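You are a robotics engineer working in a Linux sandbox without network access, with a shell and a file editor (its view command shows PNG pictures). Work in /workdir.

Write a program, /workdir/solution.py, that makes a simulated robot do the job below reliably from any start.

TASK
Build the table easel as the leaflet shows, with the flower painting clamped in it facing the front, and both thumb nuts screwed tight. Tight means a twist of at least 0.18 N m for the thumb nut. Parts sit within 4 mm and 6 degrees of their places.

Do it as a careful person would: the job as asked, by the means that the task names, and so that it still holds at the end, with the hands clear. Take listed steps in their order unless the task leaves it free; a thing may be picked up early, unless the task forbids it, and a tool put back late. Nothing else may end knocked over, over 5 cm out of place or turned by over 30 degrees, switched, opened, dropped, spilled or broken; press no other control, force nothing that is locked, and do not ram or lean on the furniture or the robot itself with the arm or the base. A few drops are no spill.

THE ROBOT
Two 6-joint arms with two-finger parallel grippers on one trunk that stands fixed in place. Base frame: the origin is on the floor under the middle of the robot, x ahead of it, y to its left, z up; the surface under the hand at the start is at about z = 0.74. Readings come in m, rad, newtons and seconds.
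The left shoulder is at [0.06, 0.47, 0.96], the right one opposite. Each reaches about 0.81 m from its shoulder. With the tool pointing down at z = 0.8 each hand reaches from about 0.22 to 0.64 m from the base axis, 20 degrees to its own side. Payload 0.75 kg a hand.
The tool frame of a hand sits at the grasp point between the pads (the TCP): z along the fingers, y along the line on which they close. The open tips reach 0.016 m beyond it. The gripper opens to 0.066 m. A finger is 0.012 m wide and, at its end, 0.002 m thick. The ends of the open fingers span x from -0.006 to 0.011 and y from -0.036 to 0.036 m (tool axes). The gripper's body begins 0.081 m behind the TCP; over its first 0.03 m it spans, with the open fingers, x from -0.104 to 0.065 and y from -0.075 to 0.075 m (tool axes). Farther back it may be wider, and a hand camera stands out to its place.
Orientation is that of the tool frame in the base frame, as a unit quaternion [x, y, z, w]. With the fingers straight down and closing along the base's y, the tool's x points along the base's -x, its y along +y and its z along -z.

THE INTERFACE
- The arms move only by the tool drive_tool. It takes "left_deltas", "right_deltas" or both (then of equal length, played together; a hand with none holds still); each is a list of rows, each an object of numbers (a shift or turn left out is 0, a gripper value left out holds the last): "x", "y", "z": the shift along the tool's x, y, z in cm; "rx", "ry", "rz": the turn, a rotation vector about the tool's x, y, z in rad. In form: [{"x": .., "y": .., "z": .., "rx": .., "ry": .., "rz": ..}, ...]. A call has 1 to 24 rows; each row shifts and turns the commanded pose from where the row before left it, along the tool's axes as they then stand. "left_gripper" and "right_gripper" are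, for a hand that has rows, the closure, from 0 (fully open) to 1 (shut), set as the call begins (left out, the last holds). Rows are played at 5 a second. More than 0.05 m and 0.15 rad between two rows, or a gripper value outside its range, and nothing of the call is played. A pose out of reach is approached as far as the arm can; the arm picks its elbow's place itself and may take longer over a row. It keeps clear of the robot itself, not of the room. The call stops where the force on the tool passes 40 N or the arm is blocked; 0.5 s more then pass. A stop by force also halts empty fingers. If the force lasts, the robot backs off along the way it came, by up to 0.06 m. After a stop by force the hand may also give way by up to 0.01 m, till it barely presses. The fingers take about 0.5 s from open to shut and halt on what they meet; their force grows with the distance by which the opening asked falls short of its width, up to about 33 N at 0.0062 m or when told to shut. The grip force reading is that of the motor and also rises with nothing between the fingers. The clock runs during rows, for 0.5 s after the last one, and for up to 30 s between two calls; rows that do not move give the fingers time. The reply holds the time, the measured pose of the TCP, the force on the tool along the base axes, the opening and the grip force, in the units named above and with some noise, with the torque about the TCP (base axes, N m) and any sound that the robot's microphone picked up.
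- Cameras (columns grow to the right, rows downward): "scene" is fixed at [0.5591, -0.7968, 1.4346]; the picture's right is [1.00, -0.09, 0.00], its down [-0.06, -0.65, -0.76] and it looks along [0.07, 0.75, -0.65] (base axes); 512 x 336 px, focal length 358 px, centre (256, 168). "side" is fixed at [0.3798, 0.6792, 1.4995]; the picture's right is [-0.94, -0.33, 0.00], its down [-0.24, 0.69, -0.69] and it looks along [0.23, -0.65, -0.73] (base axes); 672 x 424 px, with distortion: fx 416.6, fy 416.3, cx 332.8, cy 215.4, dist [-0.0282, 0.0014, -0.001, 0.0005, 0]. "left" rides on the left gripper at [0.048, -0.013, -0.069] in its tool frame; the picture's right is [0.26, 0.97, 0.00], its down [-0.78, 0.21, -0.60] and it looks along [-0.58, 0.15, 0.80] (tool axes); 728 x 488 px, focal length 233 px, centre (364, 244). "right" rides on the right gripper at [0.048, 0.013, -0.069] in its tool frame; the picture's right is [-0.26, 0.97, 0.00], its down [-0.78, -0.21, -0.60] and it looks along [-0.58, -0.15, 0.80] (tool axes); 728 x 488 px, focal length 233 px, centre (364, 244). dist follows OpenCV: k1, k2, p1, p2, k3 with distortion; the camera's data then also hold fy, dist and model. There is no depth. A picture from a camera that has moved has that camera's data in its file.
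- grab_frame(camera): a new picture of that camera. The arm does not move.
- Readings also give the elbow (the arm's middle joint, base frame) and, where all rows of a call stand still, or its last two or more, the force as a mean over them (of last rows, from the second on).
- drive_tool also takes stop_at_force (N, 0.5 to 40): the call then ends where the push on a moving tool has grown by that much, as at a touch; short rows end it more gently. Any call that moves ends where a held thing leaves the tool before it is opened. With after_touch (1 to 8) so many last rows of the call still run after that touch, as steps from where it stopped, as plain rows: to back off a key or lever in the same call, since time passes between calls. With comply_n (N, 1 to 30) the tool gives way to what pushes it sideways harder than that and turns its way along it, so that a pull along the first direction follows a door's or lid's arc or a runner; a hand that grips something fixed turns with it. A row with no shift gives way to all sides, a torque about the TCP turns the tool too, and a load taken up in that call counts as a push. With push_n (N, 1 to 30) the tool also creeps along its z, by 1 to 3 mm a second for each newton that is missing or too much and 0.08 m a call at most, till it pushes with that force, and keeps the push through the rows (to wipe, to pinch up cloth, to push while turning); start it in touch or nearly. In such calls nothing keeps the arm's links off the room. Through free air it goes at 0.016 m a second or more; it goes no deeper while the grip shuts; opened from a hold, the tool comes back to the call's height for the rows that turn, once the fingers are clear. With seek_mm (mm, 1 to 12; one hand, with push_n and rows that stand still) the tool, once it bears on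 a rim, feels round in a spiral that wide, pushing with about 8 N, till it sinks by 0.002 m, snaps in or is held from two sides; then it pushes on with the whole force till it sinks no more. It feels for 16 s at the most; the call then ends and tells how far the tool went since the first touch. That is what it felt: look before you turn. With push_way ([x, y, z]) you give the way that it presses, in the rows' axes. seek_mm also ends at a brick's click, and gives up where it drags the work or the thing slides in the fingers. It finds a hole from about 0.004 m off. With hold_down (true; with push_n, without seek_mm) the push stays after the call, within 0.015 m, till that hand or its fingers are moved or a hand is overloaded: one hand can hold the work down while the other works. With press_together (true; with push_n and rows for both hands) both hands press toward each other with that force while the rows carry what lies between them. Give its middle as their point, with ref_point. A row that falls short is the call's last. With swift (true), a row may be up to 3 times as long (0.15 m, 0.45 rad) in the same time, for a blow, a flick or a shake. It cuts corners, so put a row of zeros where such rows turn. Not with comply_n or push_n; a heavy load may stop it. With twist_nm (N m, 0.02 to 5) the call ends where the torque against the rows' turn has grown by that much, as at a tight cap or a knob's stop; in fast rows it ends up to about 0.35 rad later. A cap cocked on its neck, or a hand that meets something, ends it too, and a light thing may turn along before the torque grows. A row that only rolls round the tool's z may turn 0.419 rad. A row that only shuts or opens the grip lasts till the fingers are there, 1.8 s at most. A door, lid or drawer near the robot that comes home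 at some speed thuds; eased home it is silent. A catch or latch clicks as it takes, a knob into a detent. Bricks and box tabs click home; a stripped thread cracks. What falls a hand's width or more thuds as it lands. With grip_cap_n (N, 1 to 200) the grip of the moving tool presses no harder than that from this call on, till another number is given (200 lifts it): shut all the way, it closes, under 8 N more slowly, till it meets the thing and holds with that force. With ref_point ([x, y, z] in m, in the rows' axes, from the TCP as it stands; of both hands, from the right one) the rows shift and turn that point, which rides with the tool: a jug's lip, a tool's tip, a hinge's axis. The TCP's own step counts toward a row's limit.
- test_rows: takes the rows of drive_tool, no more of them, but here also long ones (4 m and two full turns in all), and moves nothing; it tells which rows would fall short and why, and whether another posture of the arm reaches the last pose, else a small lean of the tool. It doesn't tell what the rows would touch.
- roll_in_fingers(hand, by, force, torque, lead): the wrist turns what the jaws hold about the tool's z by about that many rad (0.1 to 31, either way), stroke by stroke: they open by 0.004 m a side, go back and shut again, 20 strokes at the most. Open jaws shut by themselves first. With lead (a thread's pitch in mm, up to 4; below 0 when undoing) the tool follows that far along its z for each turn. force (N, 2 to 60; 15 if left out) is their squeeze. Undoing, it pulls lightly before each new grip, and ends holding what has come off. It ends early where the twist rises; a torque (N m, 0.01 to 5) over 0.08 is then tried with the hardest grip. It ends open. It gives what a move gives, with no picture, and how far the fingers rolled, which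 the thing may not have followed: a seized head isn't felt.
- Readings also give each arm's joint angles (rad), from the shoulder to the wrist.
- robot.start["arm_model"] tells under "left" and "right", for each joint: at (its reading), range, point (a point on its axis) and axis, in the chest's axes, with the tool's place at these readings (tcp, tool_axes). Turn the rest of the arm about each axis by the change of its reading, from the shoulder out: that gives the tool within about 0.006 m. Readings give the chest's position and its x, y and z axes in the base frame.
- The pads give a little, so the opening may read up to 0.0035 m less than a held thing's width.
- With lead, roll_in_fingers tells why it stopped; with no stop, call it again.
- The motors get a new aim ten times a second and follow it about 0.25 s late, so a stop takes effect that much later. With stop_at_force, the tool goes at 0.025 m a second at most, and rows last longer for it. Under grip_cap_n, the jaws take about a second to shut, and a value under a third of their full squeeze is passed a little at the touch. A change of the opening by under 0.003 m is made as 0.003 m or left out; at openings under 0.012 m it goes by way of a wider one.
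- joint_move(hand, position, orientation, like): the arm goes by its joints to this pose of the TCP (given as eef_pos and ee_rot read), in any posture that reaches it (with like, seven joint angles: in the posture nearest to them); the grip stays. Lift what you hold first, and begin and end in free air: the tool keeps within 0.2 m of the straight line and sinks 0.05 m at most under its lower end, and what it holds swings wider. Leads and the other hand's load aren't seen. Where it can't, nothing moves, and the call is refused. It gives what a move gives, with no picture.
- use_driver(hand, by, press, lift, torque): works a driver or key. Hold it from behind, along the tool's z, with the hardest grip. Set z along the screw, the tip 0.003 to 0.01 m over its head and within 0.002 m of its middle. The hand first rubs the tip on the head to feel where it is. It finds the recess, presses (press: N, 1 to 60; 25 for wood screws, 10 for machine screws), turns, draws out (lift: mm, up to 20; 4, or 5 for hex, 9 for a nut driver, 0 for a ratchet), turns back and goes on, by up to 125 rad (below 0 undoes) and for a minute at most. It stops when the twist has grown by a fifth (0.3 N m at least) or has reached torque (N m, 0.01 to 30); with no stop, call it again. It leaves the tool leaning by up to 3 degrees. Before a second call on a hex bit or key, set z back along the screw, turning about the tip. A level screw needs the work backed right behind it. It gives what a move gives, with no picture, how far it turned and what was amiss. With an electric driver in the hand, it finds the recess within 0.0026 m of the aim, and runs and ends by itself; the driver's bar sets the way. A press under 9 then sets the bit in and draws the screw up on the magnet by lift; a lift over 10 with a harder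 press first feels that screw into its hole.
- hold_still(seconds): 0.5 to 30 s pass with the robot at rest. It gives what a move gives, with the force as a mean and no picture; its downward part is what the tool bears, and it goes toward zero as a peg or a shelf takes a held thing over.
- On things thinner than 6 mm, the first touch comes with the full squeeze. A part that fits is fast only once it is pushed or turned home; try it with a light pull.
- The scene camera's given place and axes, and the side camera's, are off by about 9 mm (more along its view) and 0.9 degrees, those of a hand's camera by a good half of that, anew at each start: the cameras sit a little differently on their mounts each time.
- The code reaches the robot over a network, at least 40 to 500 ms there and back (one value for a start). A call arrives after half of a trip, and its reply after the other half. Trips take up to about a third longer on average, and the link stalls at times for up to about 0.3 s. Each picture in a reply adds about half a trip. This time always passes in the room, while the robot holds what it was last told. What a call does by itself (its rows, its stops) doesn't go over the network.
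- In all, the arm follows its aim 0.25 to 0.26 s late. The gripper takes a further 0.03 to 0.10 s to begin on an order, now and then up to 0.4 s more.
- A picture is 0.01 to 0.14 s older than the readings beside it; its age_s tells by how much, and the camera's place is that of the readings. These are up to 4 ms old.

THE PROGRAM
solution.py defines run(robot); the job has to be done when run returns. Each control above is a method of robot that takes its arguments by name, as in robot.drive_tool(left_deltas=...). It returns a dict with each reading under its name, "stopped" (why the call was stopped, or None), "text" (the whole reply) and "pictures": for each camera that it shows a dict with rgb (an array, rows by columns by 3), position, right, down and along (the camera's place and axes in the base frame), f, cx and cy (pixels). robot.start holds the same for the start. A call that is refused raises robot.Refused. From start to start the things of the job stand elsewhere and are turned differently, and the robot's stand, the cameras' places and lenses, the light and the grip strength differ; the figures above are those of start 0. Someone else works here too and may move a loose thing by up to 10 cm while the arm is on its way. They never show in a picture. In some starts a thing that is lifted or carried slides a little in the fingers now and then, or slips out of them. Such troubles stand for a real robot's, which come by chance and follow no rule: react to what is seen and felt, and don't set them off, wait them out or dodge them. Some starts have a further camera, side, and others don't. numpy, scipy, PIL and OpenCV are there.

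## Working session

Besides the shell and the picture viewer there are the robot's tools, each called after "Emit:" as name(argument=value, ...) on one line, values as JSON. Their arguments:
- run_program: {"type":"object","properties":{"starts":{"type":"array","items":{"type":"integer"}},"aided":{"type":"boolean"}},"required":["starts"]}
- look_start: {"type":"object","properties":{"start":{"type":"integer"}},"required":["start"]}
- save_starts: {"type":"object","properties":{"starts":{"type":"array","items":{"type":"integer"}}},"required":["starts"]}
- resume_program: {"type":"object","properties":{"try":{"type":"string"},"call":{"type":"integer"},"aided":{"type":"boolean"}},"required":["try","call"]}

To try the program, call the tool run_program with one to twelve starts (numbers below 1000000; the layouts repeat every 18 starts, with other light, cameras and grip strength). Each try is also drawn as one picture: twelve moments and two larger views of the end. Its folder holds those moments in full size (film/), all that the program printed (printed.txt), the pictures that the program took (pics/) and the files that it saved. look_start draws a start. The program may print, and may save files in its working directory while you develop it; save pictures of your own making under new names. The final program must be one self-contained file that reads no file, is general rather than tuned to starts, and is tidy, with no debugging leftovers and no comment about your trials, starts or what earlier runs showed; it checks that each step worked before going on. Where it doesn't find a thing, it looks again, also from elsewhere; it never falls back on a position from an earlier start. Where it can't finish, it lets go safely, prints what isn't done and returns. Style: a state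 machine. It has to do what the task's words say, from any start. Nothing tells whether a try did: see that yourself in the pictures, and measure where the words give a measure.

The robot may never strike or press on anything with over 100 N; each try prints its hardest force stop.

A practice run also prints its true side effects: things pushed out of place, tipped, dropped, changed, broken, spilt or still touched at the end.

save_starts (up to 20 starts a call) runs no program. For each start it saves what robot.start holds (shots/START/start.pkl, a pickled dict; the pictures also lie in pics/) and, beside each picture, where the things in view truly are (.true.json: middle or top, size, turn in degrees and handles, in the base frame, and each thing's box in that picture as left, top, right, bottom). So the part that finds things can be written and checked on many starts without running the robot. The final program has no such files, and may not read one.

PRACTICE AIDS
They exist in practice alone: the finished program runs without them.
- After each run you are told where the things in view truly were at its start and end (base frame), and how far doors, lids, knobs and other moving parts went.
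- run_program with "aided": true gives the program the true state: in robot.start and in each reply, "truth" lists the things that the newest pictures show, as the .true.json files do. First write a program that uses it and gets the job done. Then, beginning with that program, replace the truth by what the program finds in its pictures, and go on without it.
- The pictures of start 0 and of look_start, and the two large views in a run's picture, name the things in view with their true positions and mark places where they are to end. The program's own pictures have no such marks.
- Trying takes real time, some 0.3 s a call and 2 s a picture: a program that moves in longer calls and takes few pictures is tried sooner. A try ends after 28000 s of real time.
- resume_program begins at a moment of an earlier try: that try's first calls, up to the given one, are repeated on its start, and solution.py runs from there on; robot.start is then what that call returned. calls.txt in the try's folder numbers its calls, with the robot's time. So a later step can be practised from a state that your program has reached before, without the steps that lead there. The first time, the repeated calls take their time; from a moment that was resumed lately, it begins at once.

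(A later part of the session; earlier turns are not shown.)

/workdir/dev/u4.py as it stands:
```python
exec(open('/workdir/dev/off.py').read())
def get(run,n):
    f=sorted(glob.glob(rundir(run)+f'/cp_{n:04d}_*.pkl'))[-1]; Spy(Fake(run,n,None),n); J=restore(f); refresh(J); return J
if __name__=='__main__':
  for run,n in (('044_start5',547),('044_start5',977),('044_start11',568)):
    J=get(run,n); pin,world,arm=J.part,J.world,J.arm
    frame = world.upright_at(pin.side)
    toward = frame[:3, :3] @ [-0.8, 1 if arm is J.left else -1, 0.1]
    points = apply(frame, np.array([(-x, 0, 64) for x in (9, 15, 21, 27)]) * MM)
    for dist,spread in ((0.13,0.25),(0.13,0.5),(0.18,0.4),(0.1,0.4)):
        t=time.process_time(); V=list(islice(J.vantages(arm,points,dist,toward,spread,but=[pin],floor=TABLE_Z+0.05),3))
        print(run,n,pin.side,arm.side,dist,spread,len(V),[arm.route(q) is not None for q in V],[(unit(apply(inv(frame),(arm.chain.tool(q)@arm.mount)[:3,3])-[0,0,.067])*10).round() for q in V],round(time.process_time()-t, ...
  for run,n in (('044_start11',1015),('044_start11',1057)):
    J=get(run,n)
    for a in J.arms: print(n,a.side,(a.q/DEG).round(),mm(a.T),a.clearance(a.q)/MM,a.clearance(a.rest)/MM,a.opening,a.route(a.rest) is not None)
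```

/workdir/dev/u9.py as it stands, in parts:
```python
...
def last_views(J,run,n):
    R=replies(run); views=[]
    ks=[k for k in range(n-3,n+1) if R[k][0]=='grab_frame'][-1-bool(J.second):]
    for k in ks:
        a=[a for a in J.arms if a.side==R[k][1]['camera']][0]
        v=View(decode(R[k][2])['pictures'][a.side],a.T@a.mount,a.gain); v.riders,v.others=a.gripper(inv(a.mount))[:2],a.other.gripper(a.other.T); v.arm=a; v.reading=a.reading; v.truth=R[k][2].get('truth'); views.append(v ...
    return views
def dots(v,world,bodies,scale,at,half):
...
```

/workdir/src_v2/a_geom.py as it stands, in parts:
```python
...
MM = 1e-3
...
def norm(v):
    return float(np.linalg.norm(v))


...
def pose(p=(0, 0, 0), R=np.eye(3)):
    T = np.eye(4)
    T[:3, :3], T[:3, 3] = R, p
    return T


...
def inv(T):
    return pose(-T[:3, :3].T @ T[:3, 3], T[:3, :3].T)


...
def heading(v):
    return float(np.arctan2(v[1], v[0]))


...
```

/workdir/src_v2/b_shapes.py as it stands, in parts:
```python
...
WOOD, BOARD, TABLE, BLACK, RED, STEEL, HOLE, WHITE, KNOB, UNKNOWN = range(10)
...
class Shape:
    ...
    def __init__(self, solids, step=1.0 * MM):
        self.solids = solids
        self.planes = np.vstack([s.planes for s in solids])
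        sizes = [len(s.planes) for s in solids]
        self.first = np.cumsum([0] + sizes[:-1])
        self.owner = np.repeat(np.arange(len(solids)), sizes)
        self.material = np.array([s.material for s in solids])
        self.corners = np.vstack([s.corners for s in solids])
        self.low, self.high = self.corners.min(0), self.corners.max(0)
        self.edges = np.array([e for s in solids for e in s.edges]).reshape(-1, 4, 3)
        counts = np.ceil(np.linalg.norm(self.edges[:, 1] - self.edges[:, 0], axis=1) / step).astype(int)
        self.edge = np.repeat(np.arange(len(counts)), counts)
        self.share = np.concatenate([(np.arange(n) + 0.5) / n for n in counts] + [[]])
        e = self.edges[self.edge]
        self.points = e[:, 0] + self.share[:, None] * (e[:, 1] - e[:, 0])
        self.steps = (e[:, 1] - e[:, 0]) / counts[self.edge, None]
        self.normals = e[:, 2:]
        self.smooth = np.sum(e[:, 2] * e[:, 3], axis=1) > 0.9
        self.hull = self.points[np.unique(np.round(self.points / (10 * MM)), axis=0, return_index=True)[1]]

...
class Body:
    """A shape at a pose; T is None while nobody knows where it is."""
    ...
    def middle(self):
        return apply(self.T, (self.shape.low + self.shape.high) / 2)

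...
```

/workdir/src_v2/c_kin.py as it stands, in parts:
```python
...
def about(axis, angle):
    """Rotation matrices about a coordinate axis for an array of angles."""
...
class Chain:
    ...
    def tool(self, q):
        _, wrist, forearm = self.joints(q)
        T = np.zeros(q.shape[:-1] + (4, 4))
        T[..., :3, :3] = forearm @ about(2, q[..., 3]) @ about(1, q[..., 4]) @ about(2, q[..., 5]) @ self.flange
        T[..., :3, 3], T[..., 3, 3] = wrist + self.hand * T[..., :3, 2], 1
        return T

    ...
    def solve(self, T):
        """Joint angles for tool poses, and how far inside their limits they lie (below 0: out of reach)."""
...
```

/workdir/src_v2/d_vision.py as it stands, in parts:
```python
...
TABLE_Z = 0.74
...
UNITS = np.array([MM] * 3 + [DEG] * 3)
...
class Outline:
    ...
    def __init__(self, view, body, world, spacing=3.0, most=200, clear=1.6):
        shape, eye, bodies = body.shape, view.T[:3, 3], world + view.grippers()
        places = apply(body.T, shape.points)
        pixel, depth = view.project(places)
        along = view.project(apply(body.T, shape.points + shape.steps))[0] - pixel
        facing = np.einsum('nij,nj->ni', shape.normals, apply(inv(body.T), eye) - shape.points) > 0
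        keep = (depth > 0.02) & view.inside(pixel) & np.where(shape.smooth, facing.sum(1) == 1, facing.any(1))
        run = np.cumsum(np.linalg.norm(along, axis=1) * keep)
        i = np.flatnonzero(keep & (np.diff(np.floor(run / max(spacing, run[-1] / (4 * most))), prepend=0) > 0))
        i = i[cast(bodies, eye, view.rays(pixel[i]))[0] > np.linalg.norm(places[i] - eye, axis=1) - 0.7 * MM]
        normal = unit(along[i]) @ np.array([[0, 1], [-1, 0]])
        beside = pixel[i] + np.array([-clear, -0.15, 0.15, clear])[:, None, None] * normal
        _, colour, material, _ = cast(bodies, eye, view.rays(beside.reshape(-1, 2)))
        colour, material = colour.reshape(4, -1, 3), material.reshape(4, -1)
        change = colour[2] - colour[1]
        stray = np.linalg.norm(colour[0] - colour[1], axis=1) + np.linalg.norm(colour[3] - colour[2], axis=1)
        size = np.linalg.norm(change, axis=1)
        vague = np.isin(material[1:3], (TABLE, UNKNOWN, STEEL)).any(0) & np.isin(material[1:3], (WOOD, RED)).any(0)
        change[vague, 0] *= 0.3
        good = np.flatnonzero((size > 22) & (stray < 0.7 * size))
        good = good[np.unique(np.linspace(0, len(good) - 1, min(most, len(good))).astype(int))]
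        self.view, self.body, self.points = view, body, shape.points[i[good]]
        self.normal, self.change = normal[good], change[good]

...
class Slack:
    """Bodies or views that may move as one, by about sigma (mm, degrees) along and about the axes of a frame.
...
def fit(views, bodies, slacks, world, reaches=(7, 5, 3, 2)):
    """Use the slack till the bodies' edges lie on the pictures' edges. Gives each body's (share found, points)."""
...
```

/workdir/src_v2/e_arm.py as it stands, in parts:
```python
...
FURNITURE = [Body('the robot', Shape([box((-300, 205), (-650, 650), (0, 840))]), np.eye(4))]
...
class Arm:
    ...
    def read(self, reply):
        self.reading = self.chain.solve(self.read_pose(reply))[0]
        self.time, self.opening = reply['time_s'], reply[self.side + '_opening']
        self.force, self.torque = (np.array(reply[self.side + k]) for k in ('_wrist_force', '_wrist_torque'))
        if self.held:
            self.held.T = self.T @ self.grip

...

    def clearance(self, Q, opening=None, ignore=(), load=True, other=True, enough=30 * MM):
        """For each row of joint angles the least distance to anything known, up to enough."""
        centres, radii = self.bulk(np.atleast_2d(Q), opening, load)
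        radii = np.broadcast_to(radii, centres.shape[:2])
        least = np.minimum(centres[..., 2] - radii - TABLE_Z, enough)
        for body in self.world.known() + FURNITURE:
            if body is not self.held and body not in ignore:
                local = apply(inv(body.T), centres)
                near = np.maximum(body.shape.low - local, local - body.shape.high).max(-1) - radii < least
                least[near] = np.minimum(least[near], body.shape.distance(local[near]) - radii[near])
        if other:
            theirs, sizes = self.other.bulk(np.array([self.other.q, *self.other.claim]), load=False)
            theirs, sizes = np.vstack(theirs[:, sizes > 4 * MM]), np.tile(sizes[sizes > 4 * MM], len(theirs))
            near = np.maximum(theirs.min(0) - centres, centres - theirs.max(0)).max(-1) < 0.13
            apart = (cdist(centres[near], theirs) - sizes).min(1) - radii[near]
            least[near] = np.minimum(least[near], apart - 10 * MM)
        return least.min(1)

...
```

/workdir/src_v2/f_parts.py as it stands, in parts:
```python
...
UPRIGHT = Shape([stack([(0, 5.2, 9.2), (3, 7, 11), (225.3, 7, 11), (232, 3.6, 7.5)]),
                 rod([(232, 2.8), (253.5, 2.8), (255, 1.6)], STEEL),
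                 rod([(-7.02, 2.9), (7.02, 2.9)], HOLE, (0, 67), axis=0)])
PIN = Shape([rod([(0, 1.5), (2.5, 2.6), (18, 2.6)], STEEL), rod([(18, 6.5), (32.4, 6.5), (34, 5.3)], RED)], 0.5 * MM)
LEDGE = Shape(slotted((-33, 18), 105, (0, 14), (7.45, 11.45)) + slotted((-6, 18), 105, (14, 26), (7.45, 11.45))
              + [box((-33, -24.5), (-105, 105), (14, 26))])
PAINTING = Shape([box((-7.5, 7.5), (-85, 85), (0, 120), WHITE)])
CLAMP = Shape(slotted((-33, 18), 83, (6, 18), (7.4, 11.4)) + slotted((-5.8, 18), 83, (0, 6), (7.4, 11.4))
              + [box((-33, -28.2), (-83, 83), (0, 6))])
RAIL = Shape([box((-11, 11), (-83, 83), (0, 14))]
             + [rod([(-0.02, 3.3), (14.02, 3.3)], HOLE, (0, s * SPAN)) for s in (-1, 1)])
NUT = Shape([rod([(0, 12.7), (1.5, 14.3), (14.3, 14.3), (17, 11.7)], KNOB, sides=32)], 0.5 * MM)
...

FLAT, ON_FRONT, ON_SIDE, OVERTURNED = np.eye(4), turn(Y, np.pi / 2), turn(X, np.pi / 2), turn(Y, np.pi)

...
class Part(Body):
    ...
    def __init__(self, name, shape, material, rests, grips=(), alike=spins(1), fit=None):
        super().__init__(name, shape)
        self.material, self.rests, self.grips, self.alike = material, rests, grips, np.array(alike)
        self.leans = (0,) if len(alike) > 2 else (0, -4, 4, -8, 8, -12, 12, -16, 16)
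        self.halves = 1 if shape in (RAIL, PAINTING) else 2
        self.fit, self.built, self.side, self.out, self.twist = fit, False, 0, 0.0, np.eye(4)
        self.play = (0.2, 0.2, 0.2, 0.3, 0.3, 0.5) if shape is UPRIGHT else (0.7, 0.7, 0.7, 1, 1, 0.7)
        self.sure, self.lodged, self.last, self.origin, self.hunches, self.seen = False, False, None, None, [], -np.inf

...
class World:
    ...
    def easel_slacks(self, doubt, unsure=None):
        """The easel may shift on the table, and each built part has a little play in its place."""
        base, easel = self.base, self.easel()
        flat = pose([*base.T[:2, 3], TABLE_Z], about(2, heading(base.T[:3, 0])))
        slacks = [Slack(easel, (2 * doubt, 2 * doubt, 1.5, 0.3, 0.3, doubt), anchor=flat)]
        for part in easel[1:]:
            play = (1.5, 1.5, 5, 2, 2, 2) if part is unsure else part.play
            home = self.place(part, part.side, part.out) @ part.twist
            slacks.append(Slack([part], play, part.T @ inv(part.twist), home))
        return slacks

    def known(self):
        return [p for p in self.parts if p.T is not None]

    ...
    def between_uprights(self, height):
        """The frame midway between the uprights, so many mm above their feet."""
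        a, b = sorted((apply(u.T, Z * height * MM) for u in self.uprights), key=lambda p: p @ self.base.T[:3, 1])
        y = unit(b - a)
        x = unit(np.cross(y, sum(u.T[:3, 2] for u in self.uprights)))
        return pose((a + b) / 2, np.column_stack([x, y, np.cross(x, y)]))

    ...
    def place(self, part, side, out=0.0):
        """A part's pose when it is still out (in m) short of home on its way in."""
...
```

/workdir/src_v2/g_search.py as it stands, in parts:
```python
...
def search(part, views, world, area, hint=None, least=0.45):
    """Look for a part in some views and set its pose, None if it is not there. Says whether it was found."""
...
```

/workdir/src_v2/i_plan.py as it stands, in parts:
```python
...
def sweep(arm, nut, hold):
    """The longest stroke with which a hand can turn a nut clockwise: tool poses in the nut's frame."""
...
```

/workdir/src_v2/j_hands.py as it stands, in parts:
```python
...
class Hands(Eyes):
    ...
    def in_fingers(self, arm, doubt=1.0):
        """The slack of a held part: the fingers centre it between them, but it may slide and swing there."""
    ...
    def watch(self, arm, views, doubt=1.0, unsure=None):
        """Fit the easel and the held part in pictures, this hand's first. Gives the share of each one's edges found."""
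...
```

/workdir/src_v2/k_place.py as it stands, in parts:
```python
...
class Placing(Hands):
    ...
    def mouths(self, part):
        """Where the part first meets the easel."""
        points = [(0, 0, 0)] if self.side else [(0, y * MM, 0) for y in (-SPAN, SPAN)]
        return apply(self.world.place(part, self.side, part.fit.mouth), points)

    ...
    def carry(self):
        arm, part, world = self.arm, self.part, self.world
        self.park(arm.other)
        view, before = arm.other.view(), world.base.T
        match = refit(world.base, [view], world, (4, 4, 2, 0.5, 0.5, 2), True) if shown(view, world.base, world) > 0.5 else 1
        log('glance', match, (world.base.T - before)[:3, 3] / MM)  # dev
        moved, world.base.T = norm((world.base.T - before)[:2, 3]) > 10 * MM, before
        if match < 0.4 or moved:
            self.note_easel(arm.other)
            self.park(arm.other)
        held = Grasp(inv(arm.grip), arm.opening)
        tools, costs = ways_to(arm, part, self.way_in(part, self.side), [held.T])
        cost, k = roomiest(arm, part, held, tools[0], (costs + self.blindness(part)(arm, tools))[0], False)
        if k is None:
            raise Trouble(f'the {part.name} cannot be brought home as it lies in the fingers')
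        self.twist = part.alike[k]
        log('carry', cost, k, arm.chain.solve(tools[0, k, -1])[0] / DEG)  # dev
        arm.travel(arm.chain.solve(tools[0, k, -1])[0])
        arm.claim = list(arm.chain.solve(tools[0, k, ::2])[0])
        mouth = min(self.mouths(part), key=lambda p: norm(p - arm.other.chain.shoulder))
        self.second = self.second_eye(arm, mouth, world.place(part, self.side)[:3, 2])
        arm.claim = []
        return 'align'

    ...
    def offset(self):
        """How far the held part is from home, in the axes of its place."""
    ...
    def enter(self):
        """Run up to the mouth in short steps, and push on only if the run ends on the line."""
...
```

View /workdir/v/a.png

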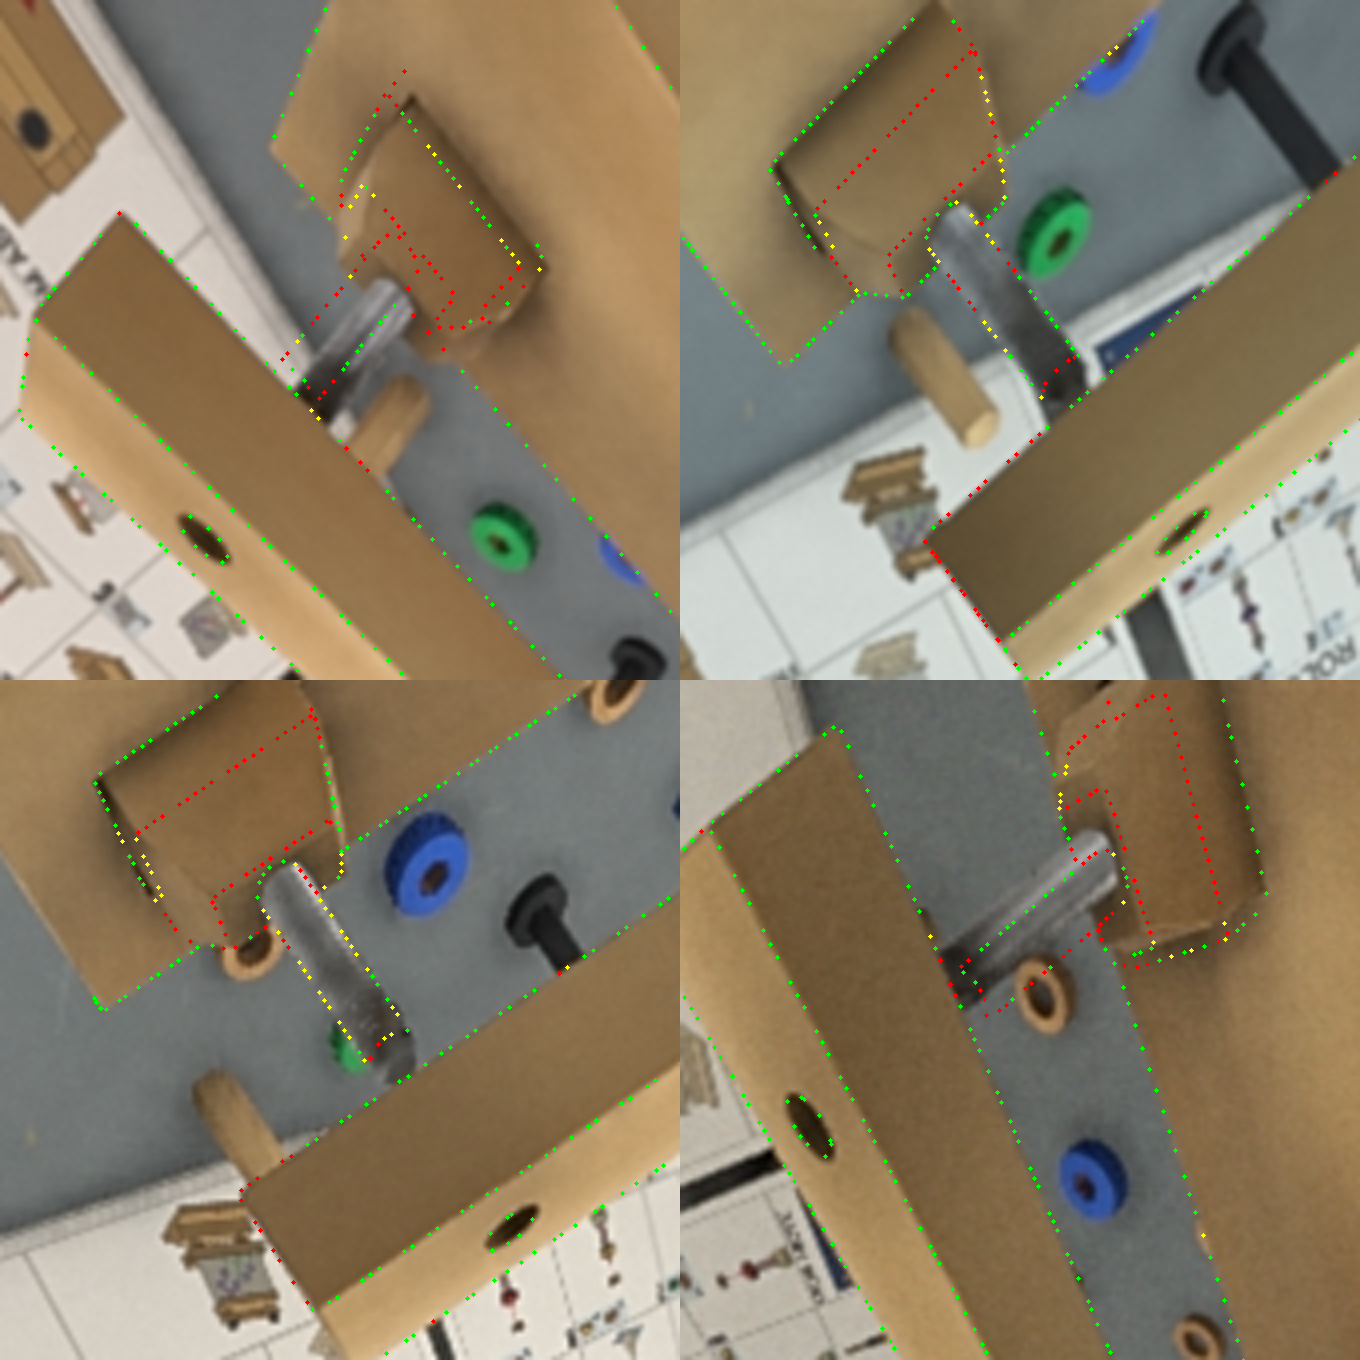

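```bash
cd /workdir && python - <<'EOF'
import re
def sub(f,a,b,n=1):
    s=open(f).read(); assert s.count(a)>=1,(f,a); open(f,'w').write(s.replace(a,b) if n==0 else s.replace(a,b,n))
# 1 load sweep
sub('src/e_arm.py',"""        for body in self.world.known() + FURNITURE:
            if body is not self.held and body not in ignore:""","""        for body in self.world.known() + FURNITURE + self.other.sweep():
            if body is not self.held and body not in ignore:""")
sub('src/e_arm.py',"""    def clearance(self, Q,""","""    def sweep(self):
        \"\"\"The load at the places that it is about to pass.\"\"\"
        return [Body('load', self.held.shape, self.chain.tool(q) @ self.grip) for q in self.claim if self.held]

    def clearance(self, Q,""")
sub('src/k_place.py',"arm.claim = list(arm.chain.solve(tools[0, k, ::2])[0])","arm.claim = list(arm.chain.solve(tools[0, k])[0])")
# 2 group slack
sub('src/f_parts.py',"""        self.play = (0.2, 0.2, 0.2, 0.3, 0.3, 0.5) if shape is UPRIGHT else (0.7, 0.7, 0.7, 1, 1, 0.7)
""","""        self.play = PLAY.get(shape)
""")
sub('src/f_parts.py',"""FLAT, ON_FRONT,""","""PLAY = {UPRIGHT: (0.2, 0.2, 0.2, 0.3, 0.3, 0.5), PIN: (0.5, 0.5, 1, 1.5, 1.5, 0.5), LEDGE: (0.3, 0.3, 0.7, 0.5, 1.5, 0.3),
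        PAINTING: (1, 2, 0.7, 0.5, 1, 0.5), CLAMP: (0.25, 0.25, 1, 0.5, 1.5, 0.3), RAIL: (0.25, 0.25, 0.3, 0.3, 1, 0.3),
        NUT: (0.5, 0.5, 0.7, 1, 1, 0.5)}  # of each built part in its place, in mm and degrees
FLAT, ON_FRONT,""")
sub('src/f_parts.py','''        """The easel may shift on the table, and each built part has a little play in its place."""
        base, easel = self.base, self.easel()
        flat = pose([*base.T[:2, 3], TABLE_Z], about(2, heading(base.T[:3, 0])))
        slacks = [Slack(easel, (2 * doubt, 2 * doubt, 1.5, 0.3, 0.3, doubt), anchor=flat)]
        for part in easel[1:]:
            play = (1.5, 1.5, 5, 2, 2, 2) if part is unsure else part.play
            home = self.place(part, part.side, part.out) @ part.twist
            slacks.append(Slack([part], play, part.T @ inv(part.twist), home))
        return slacks
''','''        """The easel may shift on the table, its frame may lean in the sockets, and each part has play in its place."""
        base, easel, lean = self.base, self.easel(), np.eye(4)
        flat = pose([*base.T[:2, 3], TABLE_Z], about(2, heading(base.T[:3, 0])))
        slacks = [Slack(easel, (2 * doubt, 2 * doubt, 1.5, 0.3, 0.3, doubt), anchor=flat)]
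        if self.ledge.built:
            frame = self.between_uprights(20)
            lean = frame @ inv(base.T @ pose(Z * 27.5 * MM))
            slacks.append(Slack(easel[1:], (0.2, 0.2, 0.2, 0.6, 0.6, 0.3), frame, inv(lean) @ easel[1].T))
        for part in easel[1:]:
            play = (1.5, 1.5, 5, 2, 2, 2) if part is unsure else part.play
            home = self.place(part, part.side, part.out) @ part.twist
            slacks.append(Slack([part], play, part.T @ inv(part.twist), lean @ home if part in self.uprights else home))
        return slacks
''')
EOF
cat > dev/u10.py <<'EOF'
exec(open('/workdir/dev/u9.py').read().split("\nif __name__")[0])
import re
def things(v):
    T=v.truth; return (T['things'] if isinstance(T,dict) else T) or []
K=[int(k) for k in sys.argv[1].split(',')]; E=[]; ims=[]
for d in sorted(glob.glob('/workdir/runs/04[45]_start*')):
    run=os.path.basename(d)
    for f in sorted(glob.glob(d+'/cp_*_enter*.pkl')):
        n=int(os.path.basename(f)[3:7]); k=int(re.search(r'enter(\d+)',f).group(1))
        if k not in K: continue
        J=get(run,n); V=last_views(J,run,n); old=J.offset()/UNITS
        T=things(V[0])+things(V[-1]); U={tuple(x['centre']):x for x in T if x['name']=='easel upright'}
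        P=[x for x in T if J.part.name.split()[-1] in x['name'] and 'board' not in x['name']]
        P=min(P,key=lambda x:norm(np.array(x['centre'])-J.part.middle()))
        for rep in range(int(sys.argv[2]) if len(sys.argv)>2 else 1):
            V=last_views(J,run,n); sh=J.watch(J.arm,V,2.0 if rep==0 else 1.0)
        new=J.offset()/UNITS
        C=[x for x in T if x['name'] in(('canvas clamp',) if k==7 else ('head rail',))]
        ref=J.world.clamp if k==7 else J.world.rail
        tr=C and (np.array(P['centre'])-C[0]['centre'])@J.world.base.T[:3,:3]/MM
        es=(J.part.middle()-ref.middle())@J.world.base.T[:3,:3]/MM if ref.built else 0
        print(run,k,old[:3],new[:3],'rel err',es-tr if C else '',' '.join('%s%d/%d' % (b.name[:2], 100 * s, n) for b, (s, n) in sh.items() if n))
        m=min(J.mouths(J.part),key=lambda p:norm(p-V[-1].T[:3,3]))-10*MM*Z
        ims.append(dots(V[-1],J.world,J.world.easel()+[J.part],3,m,70))
ims=ims[:12]; ims+=[ims[0]*0]*(-len(ims)%4)
cv2.imwrite('/workdir/v/a.png',np.vstack([np.hstack(ims[i:i+4]) for i in range(0,len(ims),4)]))
EOF
python dev/u10.py 7 2 | sed 's/  */ /g'
```

```text
044_start11 7 [-0.5 -0.1 28.8] [-0.2 -0.1 28.6] rel err [ 0.6 -0.3 0.7] ba87/28 pa64/72 le87/70 cl81/273 up49/114 up35/123 he87/279
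044_start5 7 [-0.7 0. 28.9] [-0.3 -0.7 29.3] rel err [-0.5 0.3 0.8] ba60/94 pa33/27 le85/86 cl79/218 up27/130 up30/117 he81/338
044_start6 7 [-0.4 -0.3 29.9] [-0.3 -0.3 29.8] rel err [ 0.5 -1.8 -0.2] ba63/74 pa53/12 le78/92 cl85/155 up40/24 up24/119 he86/381
045_start13 7 [ 1.4 -0.4 29. ] [ 1.7 -0. 28.9] rel err [ 0.1 -0.7 0.9] ba95/71 pa60/72 le33/3 cl79/205 up24/82 up29/114 he76/324
045_start14 7 [ 0.6 0.3 28.4] [ 0. -0.1 29. ] rel err [0.1 0.3 1.1] pa61/57 le93/58 cl87/252 up36/108 up29/100 he75/286
045_start15 7 [-1.6 0.9 28.9] [-1. 1.1 28.9] rel err [-0. 0.4 0.8] ba92/76 pa58/21 le96/109 cl87/162 up28/97 he84/400
045_start16 7 [ 0.5 0.8 30.1] [ 1. 0.6 29.8] rel err [ 1.6 0. -0. ] ba62/5 pa21/11 cl74/208 up37/99 up24/126 he84/290
045_start18 7 [-0.1 0.2 29.6] [-0. 0. 29.4] rel err [-0. 0.1 0.6] cl94/187 up41/84 up23/108 he66/400
```

View /workdir/v/a.png

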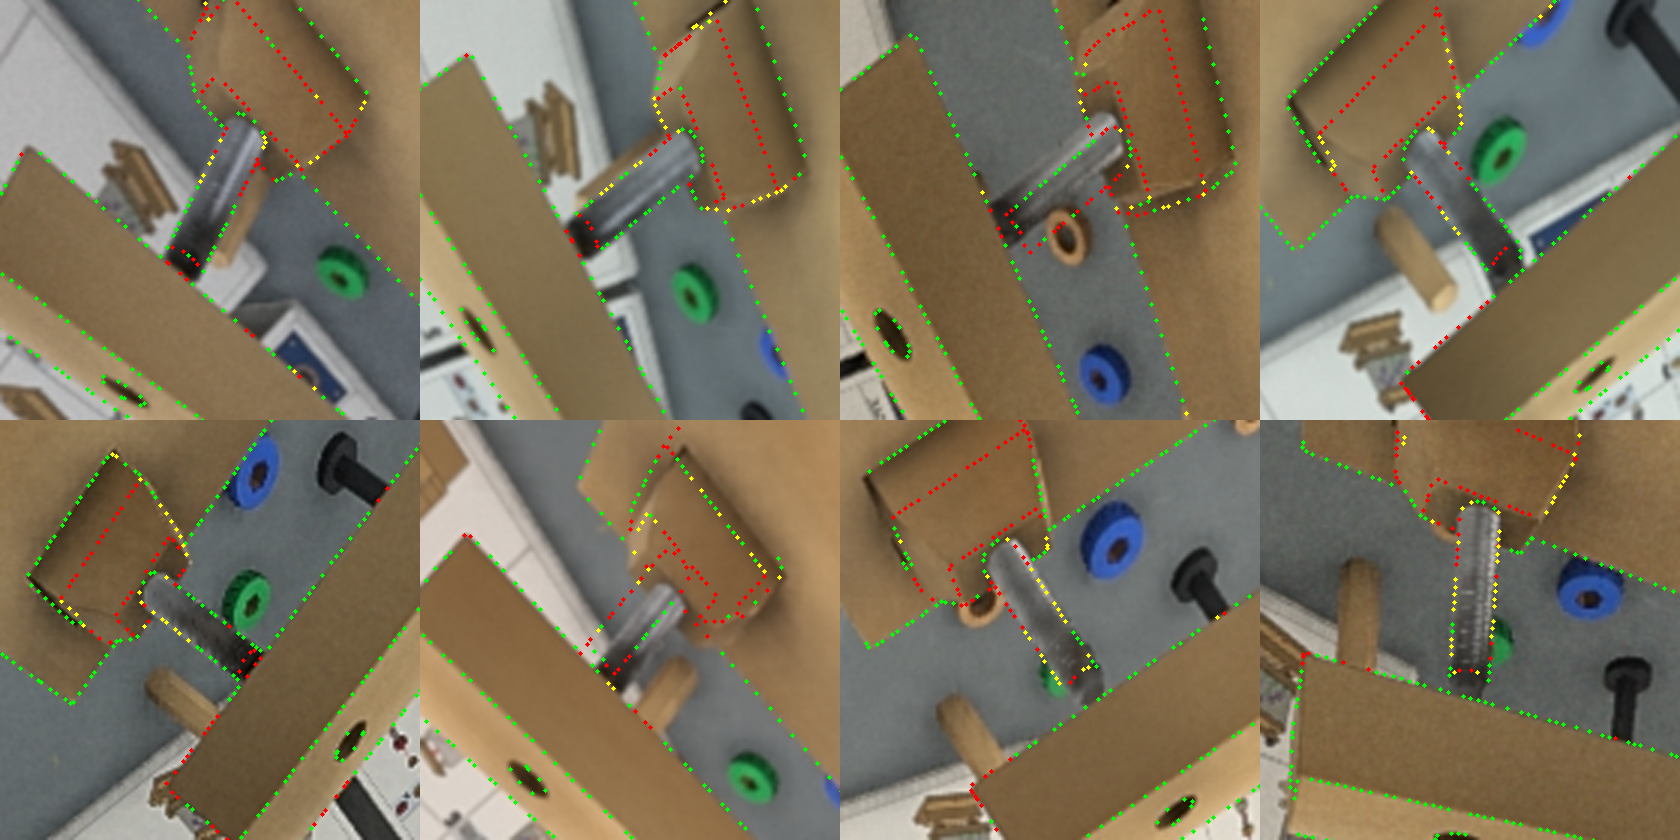

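```bash
cd /workdir && cat > dev/u11.py <<'EOF'
exec(open('/workdir/dev/u9.py').read().split("\nif __name__")[0])
ims=[]
for run,n in (('045_start15',709),('044_start6',730)):
    J=get(run,n); w=J.world
    for rep in range(3):
        views=last_views(J,run,n)
        sl=w.easel_slacks(1.0)+[Slack([views[1]],(2,0.4)),J.in_fingers(J.arm,1.0)]
        if rep==0:
            for s in sl: print('  before',getattr(s.members[0],'name','view'),len(s.members),s.x/UNITS)
        fit(views,w.easel()+[J.part],sl,w.known(),(7,5,3,2,2))
    for s in sl: print(getattr(s.members[0],'name','view'),len(s.members),s.x/UNITS,np.sqrt(np.diag(s.spread))/UNITS)
    ims.append(np.hstack([dots(v,w,w.easel()+[J.part],2,w.rail.middle(),220) for v in views]))
cv2.imwrite('/workdir/v/a.png',np.vstack(ims))
EOF
python dev/u11.py | sed 's/  */ /g'
```

```text
 before base 8 [ 0. 0. -1.1 0.3 -0.4 0. ]
 before painting 7 [-0.2 -0.1 -0. 0. -0.4 -0.2]
 before painting 1 [ 0. -0. 0. -0.2 -0.4 0.1]
 before ledge 1 [ 0.3 0.6 0.2 -0.3 -1.5 0.2]
 before clamp 1 [ 0.8 0.2 0.4 -0.5 1.4 1. ]
 before upright 1 [-0.1 0.1 0. -0. 0.4 0.2]
 before upright 1 [ 0.1 0.1 0. 0.6 -0.4 0.1]
 before stop pin 1 [-0. -0. 0. 0. -0. -0.]
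 before stop pin 1 [-0. -0.1 -0.1 0. 0.1 -0.1]
 before view 1 [0. 0. 0. 0. 0. 0.]
 before head rail 1 [-0. 0.2 0. 0.9 -0. 0.5]
base 8 [ 0. -0. -0.9 0. -0.1 -0. ] [0.3 0.4 0.5 0.2 0.3 0.2]
painting 7 [ 0. 0. -0. 0.5 -0.6 0.2] [0.2 0.2 0.2 0.3 0.3 0.2]
painting 1 [-0.1 0.4 -0. -0. -0.4 0. ] [0.7 0.9 0.7 0.4 0.4 0.4]
ledge 1 [ 0. 0.1 0.1 -0.1 -1.8 -0.1] [0.2 0.3 0.6 0.4 0.3 0.2]
clamp 1 [ 0.1 0. 0.4 -0.5 1.4 0.4] [0.2 0.2 0.5 0.2 0.3 0.2]
upright 1 [0. 0. 0. 0. 0. 0.] [0.2 0.2 0.2 0.3 0.3 0.5]
upright 1 [-0.1 -0.1 -0.1 0.6 -0.6 -0. ] [0.2 0.2 0.2 0.1 0.2 0.5]
stop pin 1 [0. 0. 0. 0. 0. 0.] [0.5 0.5 1. 1.5 1.5 0.5]
stop pin 1 [0. 0. 0. 0. 0. 0.] [0.5 0.5 1. 1.5 1.5 0.5]
view 1 [ 0.1 1.1 -3.3 0.1 -0.2 -0.2] [0.4 0.5 0.3 0.2 0.1 0.1]
head rail 1 [-0. 0.2 0. 0.9 0. 0.5] [0.2 0.1 0.2 0.2 0.1 0.2]
 before base 8 [ 0. 0. -1. 0. 0.1 -0. ]
 before painting 7 [ 0. 0.1 0. 0. 0.1 -0. ]
 before painting 1 [-0. -0. -0. -0.2 -0.3 0.1]
 before ledge 1 [ 0.4 -0.2 -0.1 -0.4 -0.2 -0.5]
 before clamp 1 [-0.3 -0.3 -0.5 0.2 0.7 0.1]
 before upright 1 [-0. -0.1 0. -0.1 0.1 0. ]
 before upright 1 [ 0. -0. 0. -0.2 -0.1 0.1]
 before stop pin 1 [-0. -0. 0.1 -0. -0.1 -0. ]
 before stop pin 1 [ 0. 0. -0.1 -0. 0. 0. ]
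 before view 1 [0. 0. 0. 0. 0. 0.]
 before head rail 1 [-0. 0.3 0. 0.4 -0. 0.6]
base 8 [-0.1 -0. -0.9 0. 0.1 0. ] [0.9 0.6 0.6 0.3 0.3 0.3]
painting 7 [ 0. -0. -0. 0.1 0.2 -0.1] [0.2 0.2 0.2 0.4 0.3 0.2]
painting 1 [-0. 0. -0. -0. -0.4 0. ] [0.8 1.7 0.7 0.5 0.9 0.5]
ledge 1 [ 0. -0. -0.1 0.1 0.7 -0.2] [0.3 0.3 0.6 0.5 0.7 0.2]
clamp 1 [-0. -0. -0.7 0.1 0.8 0.1] [0.2 0.2 0.5 0.3 0.3 0.2]
upright 1 [ 0. 0. 0. -0. 0.1 0. ] [0.2 0.2 0.2 0.2 0.2 0.5]
upright 1 [-0. 0. -0. -0.2 -0. 0.1] [0.2 0.2 0.2 0.2 0.2 0.5]
stop pin 1 [0. 0. 0. 0. 0. 0.] [0.5 0.5 1. 1.5 1.5 0.5]
stop pin 1 [0. 0. 0. 0. 0. 0.] [0.5 0.5 1. 1.5 1.5 0.5]
view 1 [ 0.9 1. -0.6 0.2 -0.1 -0.1] [0.4 0.6 0.3 0.2 0.2 0.2]
head rail 1 [-0. 0.3 -0. 0.3 -0. 0.5] [0.2 0.1 0.4 0.2 0.2 0.2]
```

View /workdir/v/a.png

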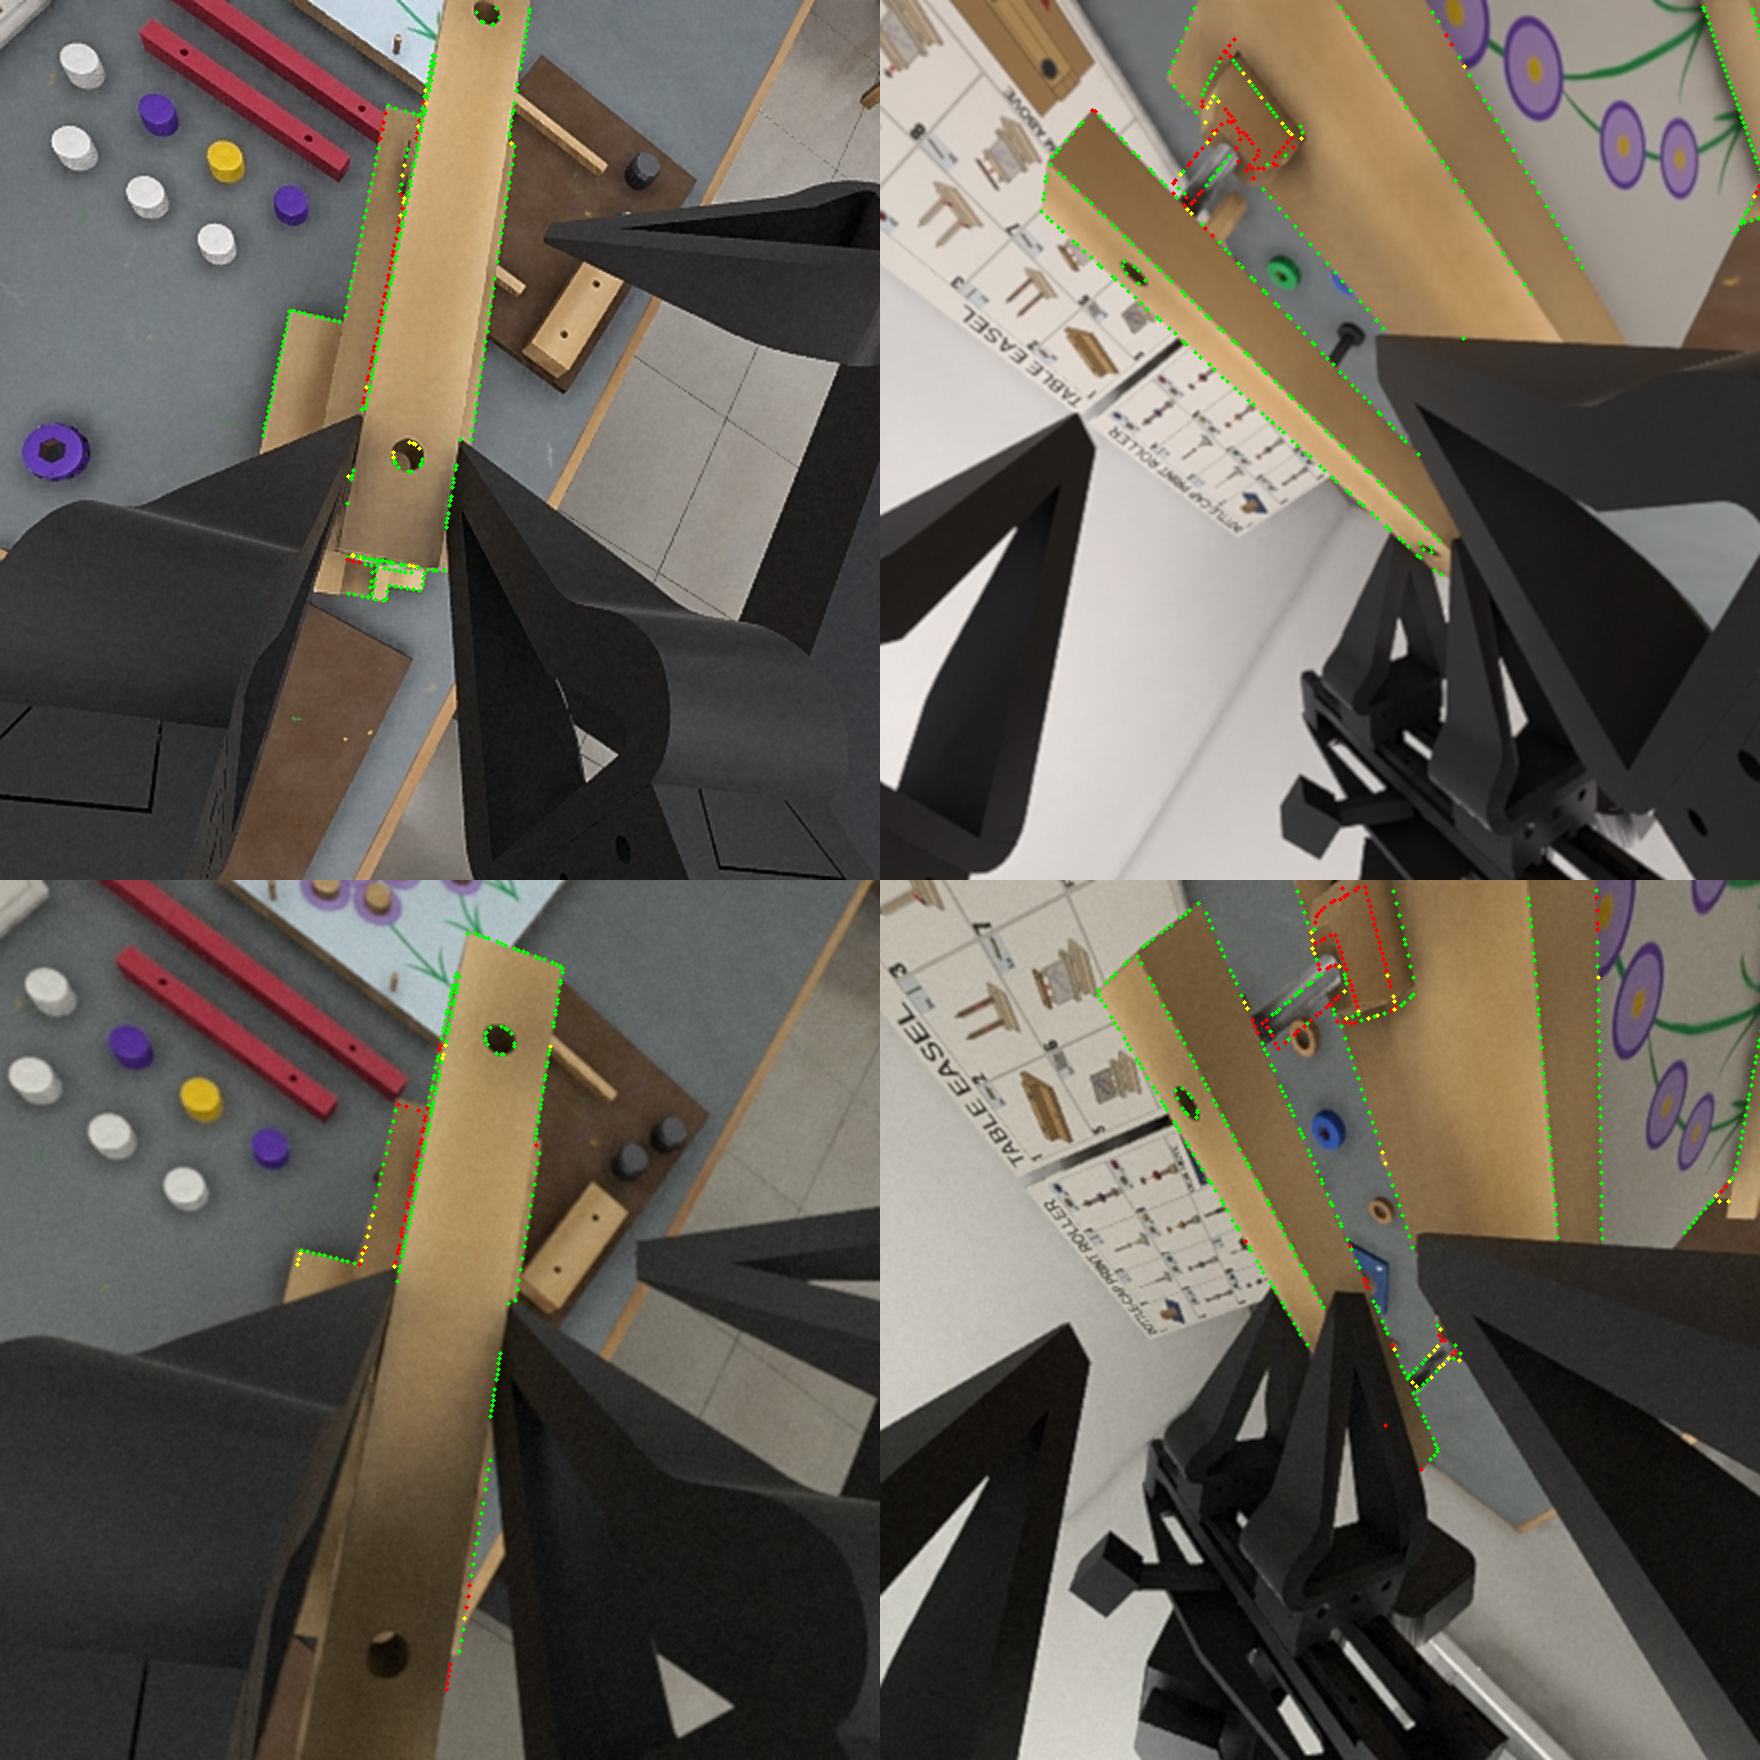

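```bash
cd /workdir && cat > dev/sub.py <<'EOF'
def sub(f,a,b,n=1):
    f='/workdir/src/'+f if '/' not in f else f
    s=open(f).read(); assert s.count(a)>=1,(f,a); open(f,'w').write(s.replace(a,b) if n==0 else s.replace(a,b,n))
EOF
python - <<'EOF'
exec(open('/workdir/dev/sub.py').read())
sub('b_shapes.py',"axis=1) > 0.9\n","axis=1) > 0.88\n")
sub('d_vision.py',"""        vague = np.isin(material[1:3], (TABLE, UNKNOWN, STEEL)).any(0) & np.isin(material[1:3], (WOOD, RED)).any(0)
        change[vague, 0] *= 0.3
        good = np.flatnonzero((size > 22) & (stray < 0.7 * size))
""","""        grey = np.isin(material[1:3], (TABLE, UNKNOWN, STEEL))
        change[grey.any(0) & np.isin(material[1:3], (WOOD, RED)).any(0), 0] *= 0.3
        good = np.flatnonzero((size > 22) & (stray < 0.7 * size) & ~grey.all(0))
""")
sub('f_parts.py',"""            slacks.append(Slack(easel[1:], (0.2, 0.2, 0.2, 0.6, 0.6, 0.3), frame, inv(lean) @ easel[1].T))
        for part in easel[1:]:
            play = (1.5, 1.5, 5, 2, 2, 2) if part is unsure else part.play
""","""            slacks.append(Slack(easel[1:], (0.2, 0.2, 0.2, 0.6, 0.6, 0.5), frame, inv(lean) @ easel[1].T))
        for part in easel[1:]:
            play = (1.5, 1.5, 5, 2, 2, 2) if part is unsure else part.play
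            if part in self.uprights and self.clamp.built:
                play = (0.1, 0.1, 0.2, 0.05, 0.15, 0.5)
""")
EOF
python dev/u10.py 7 2 | sed 's/  */ /g'; cp v/a.png v/b.png;  python dev/u10.py 8,9 2 | sed 's/  */ /g'; python -c "
import cv2,numpy as np
cv2.imwrite('/workdir/v/a.png',np.vstack([cv2.imread('/workdir/v/b.png'),cv2.imread('/workdir/v/a.png')]))"
```

```text
044_start11 7 [-0.5 -0.1 28.8] [-0.1 0.1 28.5] rel err [ 0.7 -0.2 0.7] ba90/28 pa62/72 le66/96 cl80/283 up54/100 up33/56 he88/279
044_start5 7 [-0.7 0. 28.9] [ 0.7 1.9 28.2] rel err [-0.3 0.5 0.5] ba69/92 pa25/28 le87/84 cl81/197 up30/75 up40/61 he82/334
044_start6 7 [-0.4 -0.3 29.9] [-0. 0.1 29.4] rel err [ 0.5 -1.3 -0.2] ba67/76 pa53/12 le80/92 cl86/156 up30/10 up21/63 he86/384
045_start13 7 [ 1.4 -0.4 29. ] [ 1.8 0.9 28.6] rel err [ 0.1 -0.8 0.9] ba95/71 pa65/70 le66/9 cl79/210 up29/72 up32/58 he77/321
045_start14 7 [ 0.6 0.3 28.4] [ 0.5 0.8 28.7] rel err [0.1 0.5 1.1] pa61/57 le93/58 cl87/254 up23/102 up40/51 he77/285
045_start15 7 [-1.6 0.9 28.9] [-3. 0.3 27.5] rel err [-0. 0.2 0.7] ba93/76 pa67/25 le97/107 cl88/162 up31/58 he81/400
045_start16 7 [ 0.5 0.8 30.1] [ 0.8 0.5 29.9] rel err [1.4 0.3 0.1] ba57/4 pa36/16 cl73/216 up45/84 up28/63 he83/290
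045_start18 7 [-0.1 0.2 29.6] [ 0.2 0.5 29.5] rel err [-0. 0.3 0.6] cl93/178 up59/39 up35/61 he66/400
044_start11 8 [ 0.3 -1.2 16.5] [ 0.7 -1.7 16. ] rel err [0.5 0.4 0.5] ba82/227 pa82/88 le69/95 cl47/144 up62/40 he34/151 th74/121
044_start5 8 [ 0.3 0.2 13.3] [ 0.6 0.5 12.8] rel err [-0.3 1.1 0.1] ba67/200 pa82/83 le66/161 cl88/169 up59/61 up33/3 he48/316 th85/111
044_start5 8 [-0.6 -0. 13.8] [-0.4 0.4 13.7] rel err [-0.8 0.1 0.5] ba78/205 pa60/30 le72/82 cl85/139 up17/14 up81/35 he73/264 th79/124
044_start5 9 [ 0.5 1.5 15.6] [ 0.5 0.3 15.3] rel err [-0. -0.2 0.9] pa47/14 le80/12 cl78/161 up41/9 up26/23 he55/349 th74/64 th79/101
044_start6 8 [-0.1 -0.1 13.9] [-0.2 -0. 13.5] rel err [ 0.7 -0. -0.1] ba85/189 pa69/91 le58/153 cl77/146 up50/54 he43/303 th87/121
044_start6 9 [-1. 0.3 14.9] [-1.7 1.1 14.6] rel err [ 0.2 0.7 -0.1] pa20/12 le82/14 cl65/104 up58/9 up34/26 he53/337 th77/80 th91/96
045_start13 8 [-0.2 0.7 15.1] [ 1. -0.4 15.2] rel err [-0.3 0. 0. ] ba67/248 pa64/22 le78/111 cl85/124 up14/11 up78/16 he71/247 th83/108
045_start13 9 [ 0.1 0.3 13.4] [ 0.1 0.3 13.5] rel err [-0.9 -0. 0.7] pa77/28 cl79/126 up45/8 up12/28 he49/400 th62/258 th93/106
045_start14 8 [ 0.5 -0.2 14.7] [ 0.3 0. 14.4] rel err [ 0.4 0.7 -0.1] ba82/160 pa76/53 le54/61 cl76/282 up50/51 up57/4 he56/308 th89/111
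045_start14 9 [-0.1 -0.4 14.3] [-0.1 -0.9 14. ] rel err [-0.1 -0.4 0.4] cl90/149 up42/11 up51/24 he57/349 th80/122 th89/85
045_start15 8 [-0.6 0.6 15.5] [-0.4 1.2 15. ] rel err [-0.3 0.1 0.5] ba76/200 pa80/85 le42/49 cl74/160 up40/42 he42/304 th87/119
045_start15 9 [ 0.1 -0.8 13.7] [-0.4 -1.4 13.5] rel err [0.2 0. 0.2] ba71/115 pa66/27 le85/46 cl72/83 up25/9 he62/203 th63/183 th79/109
045_start16 8 [ 0.8 -0.2 14.3] [ 0.8 0. 14.2] rel err [-0.3 -0.3 0.3] ba84/200 pa72/67 le58/101 cl68/180 up55/66 he45/317 th91/129
045_start16 9 [ 0.4 0.1 15.5] [ 0.7 -0.7 15.6] rel err [-0.2 0.2 0.3] ba85/103 pa71/46 le79/91 cl84/137 up16/3 up58/9 he56/304 th75/135 th73/104
045_start18 8 [ 0.4 -0.3 16.1] [ 0.2 0.1 15.7] rel err [-0.5 1. 0.3] ba84/200 pa63/60 le55/73 cl76/218 up54/63 he54/326 th88/137
045_start18 9 [ 0. 0.2 13.5] [-0.1 -1.3 12.8] rel err [ 0.6 -0.3 0.3] cl77/113 up50/3 up35/25 he48/362 th85/109
```

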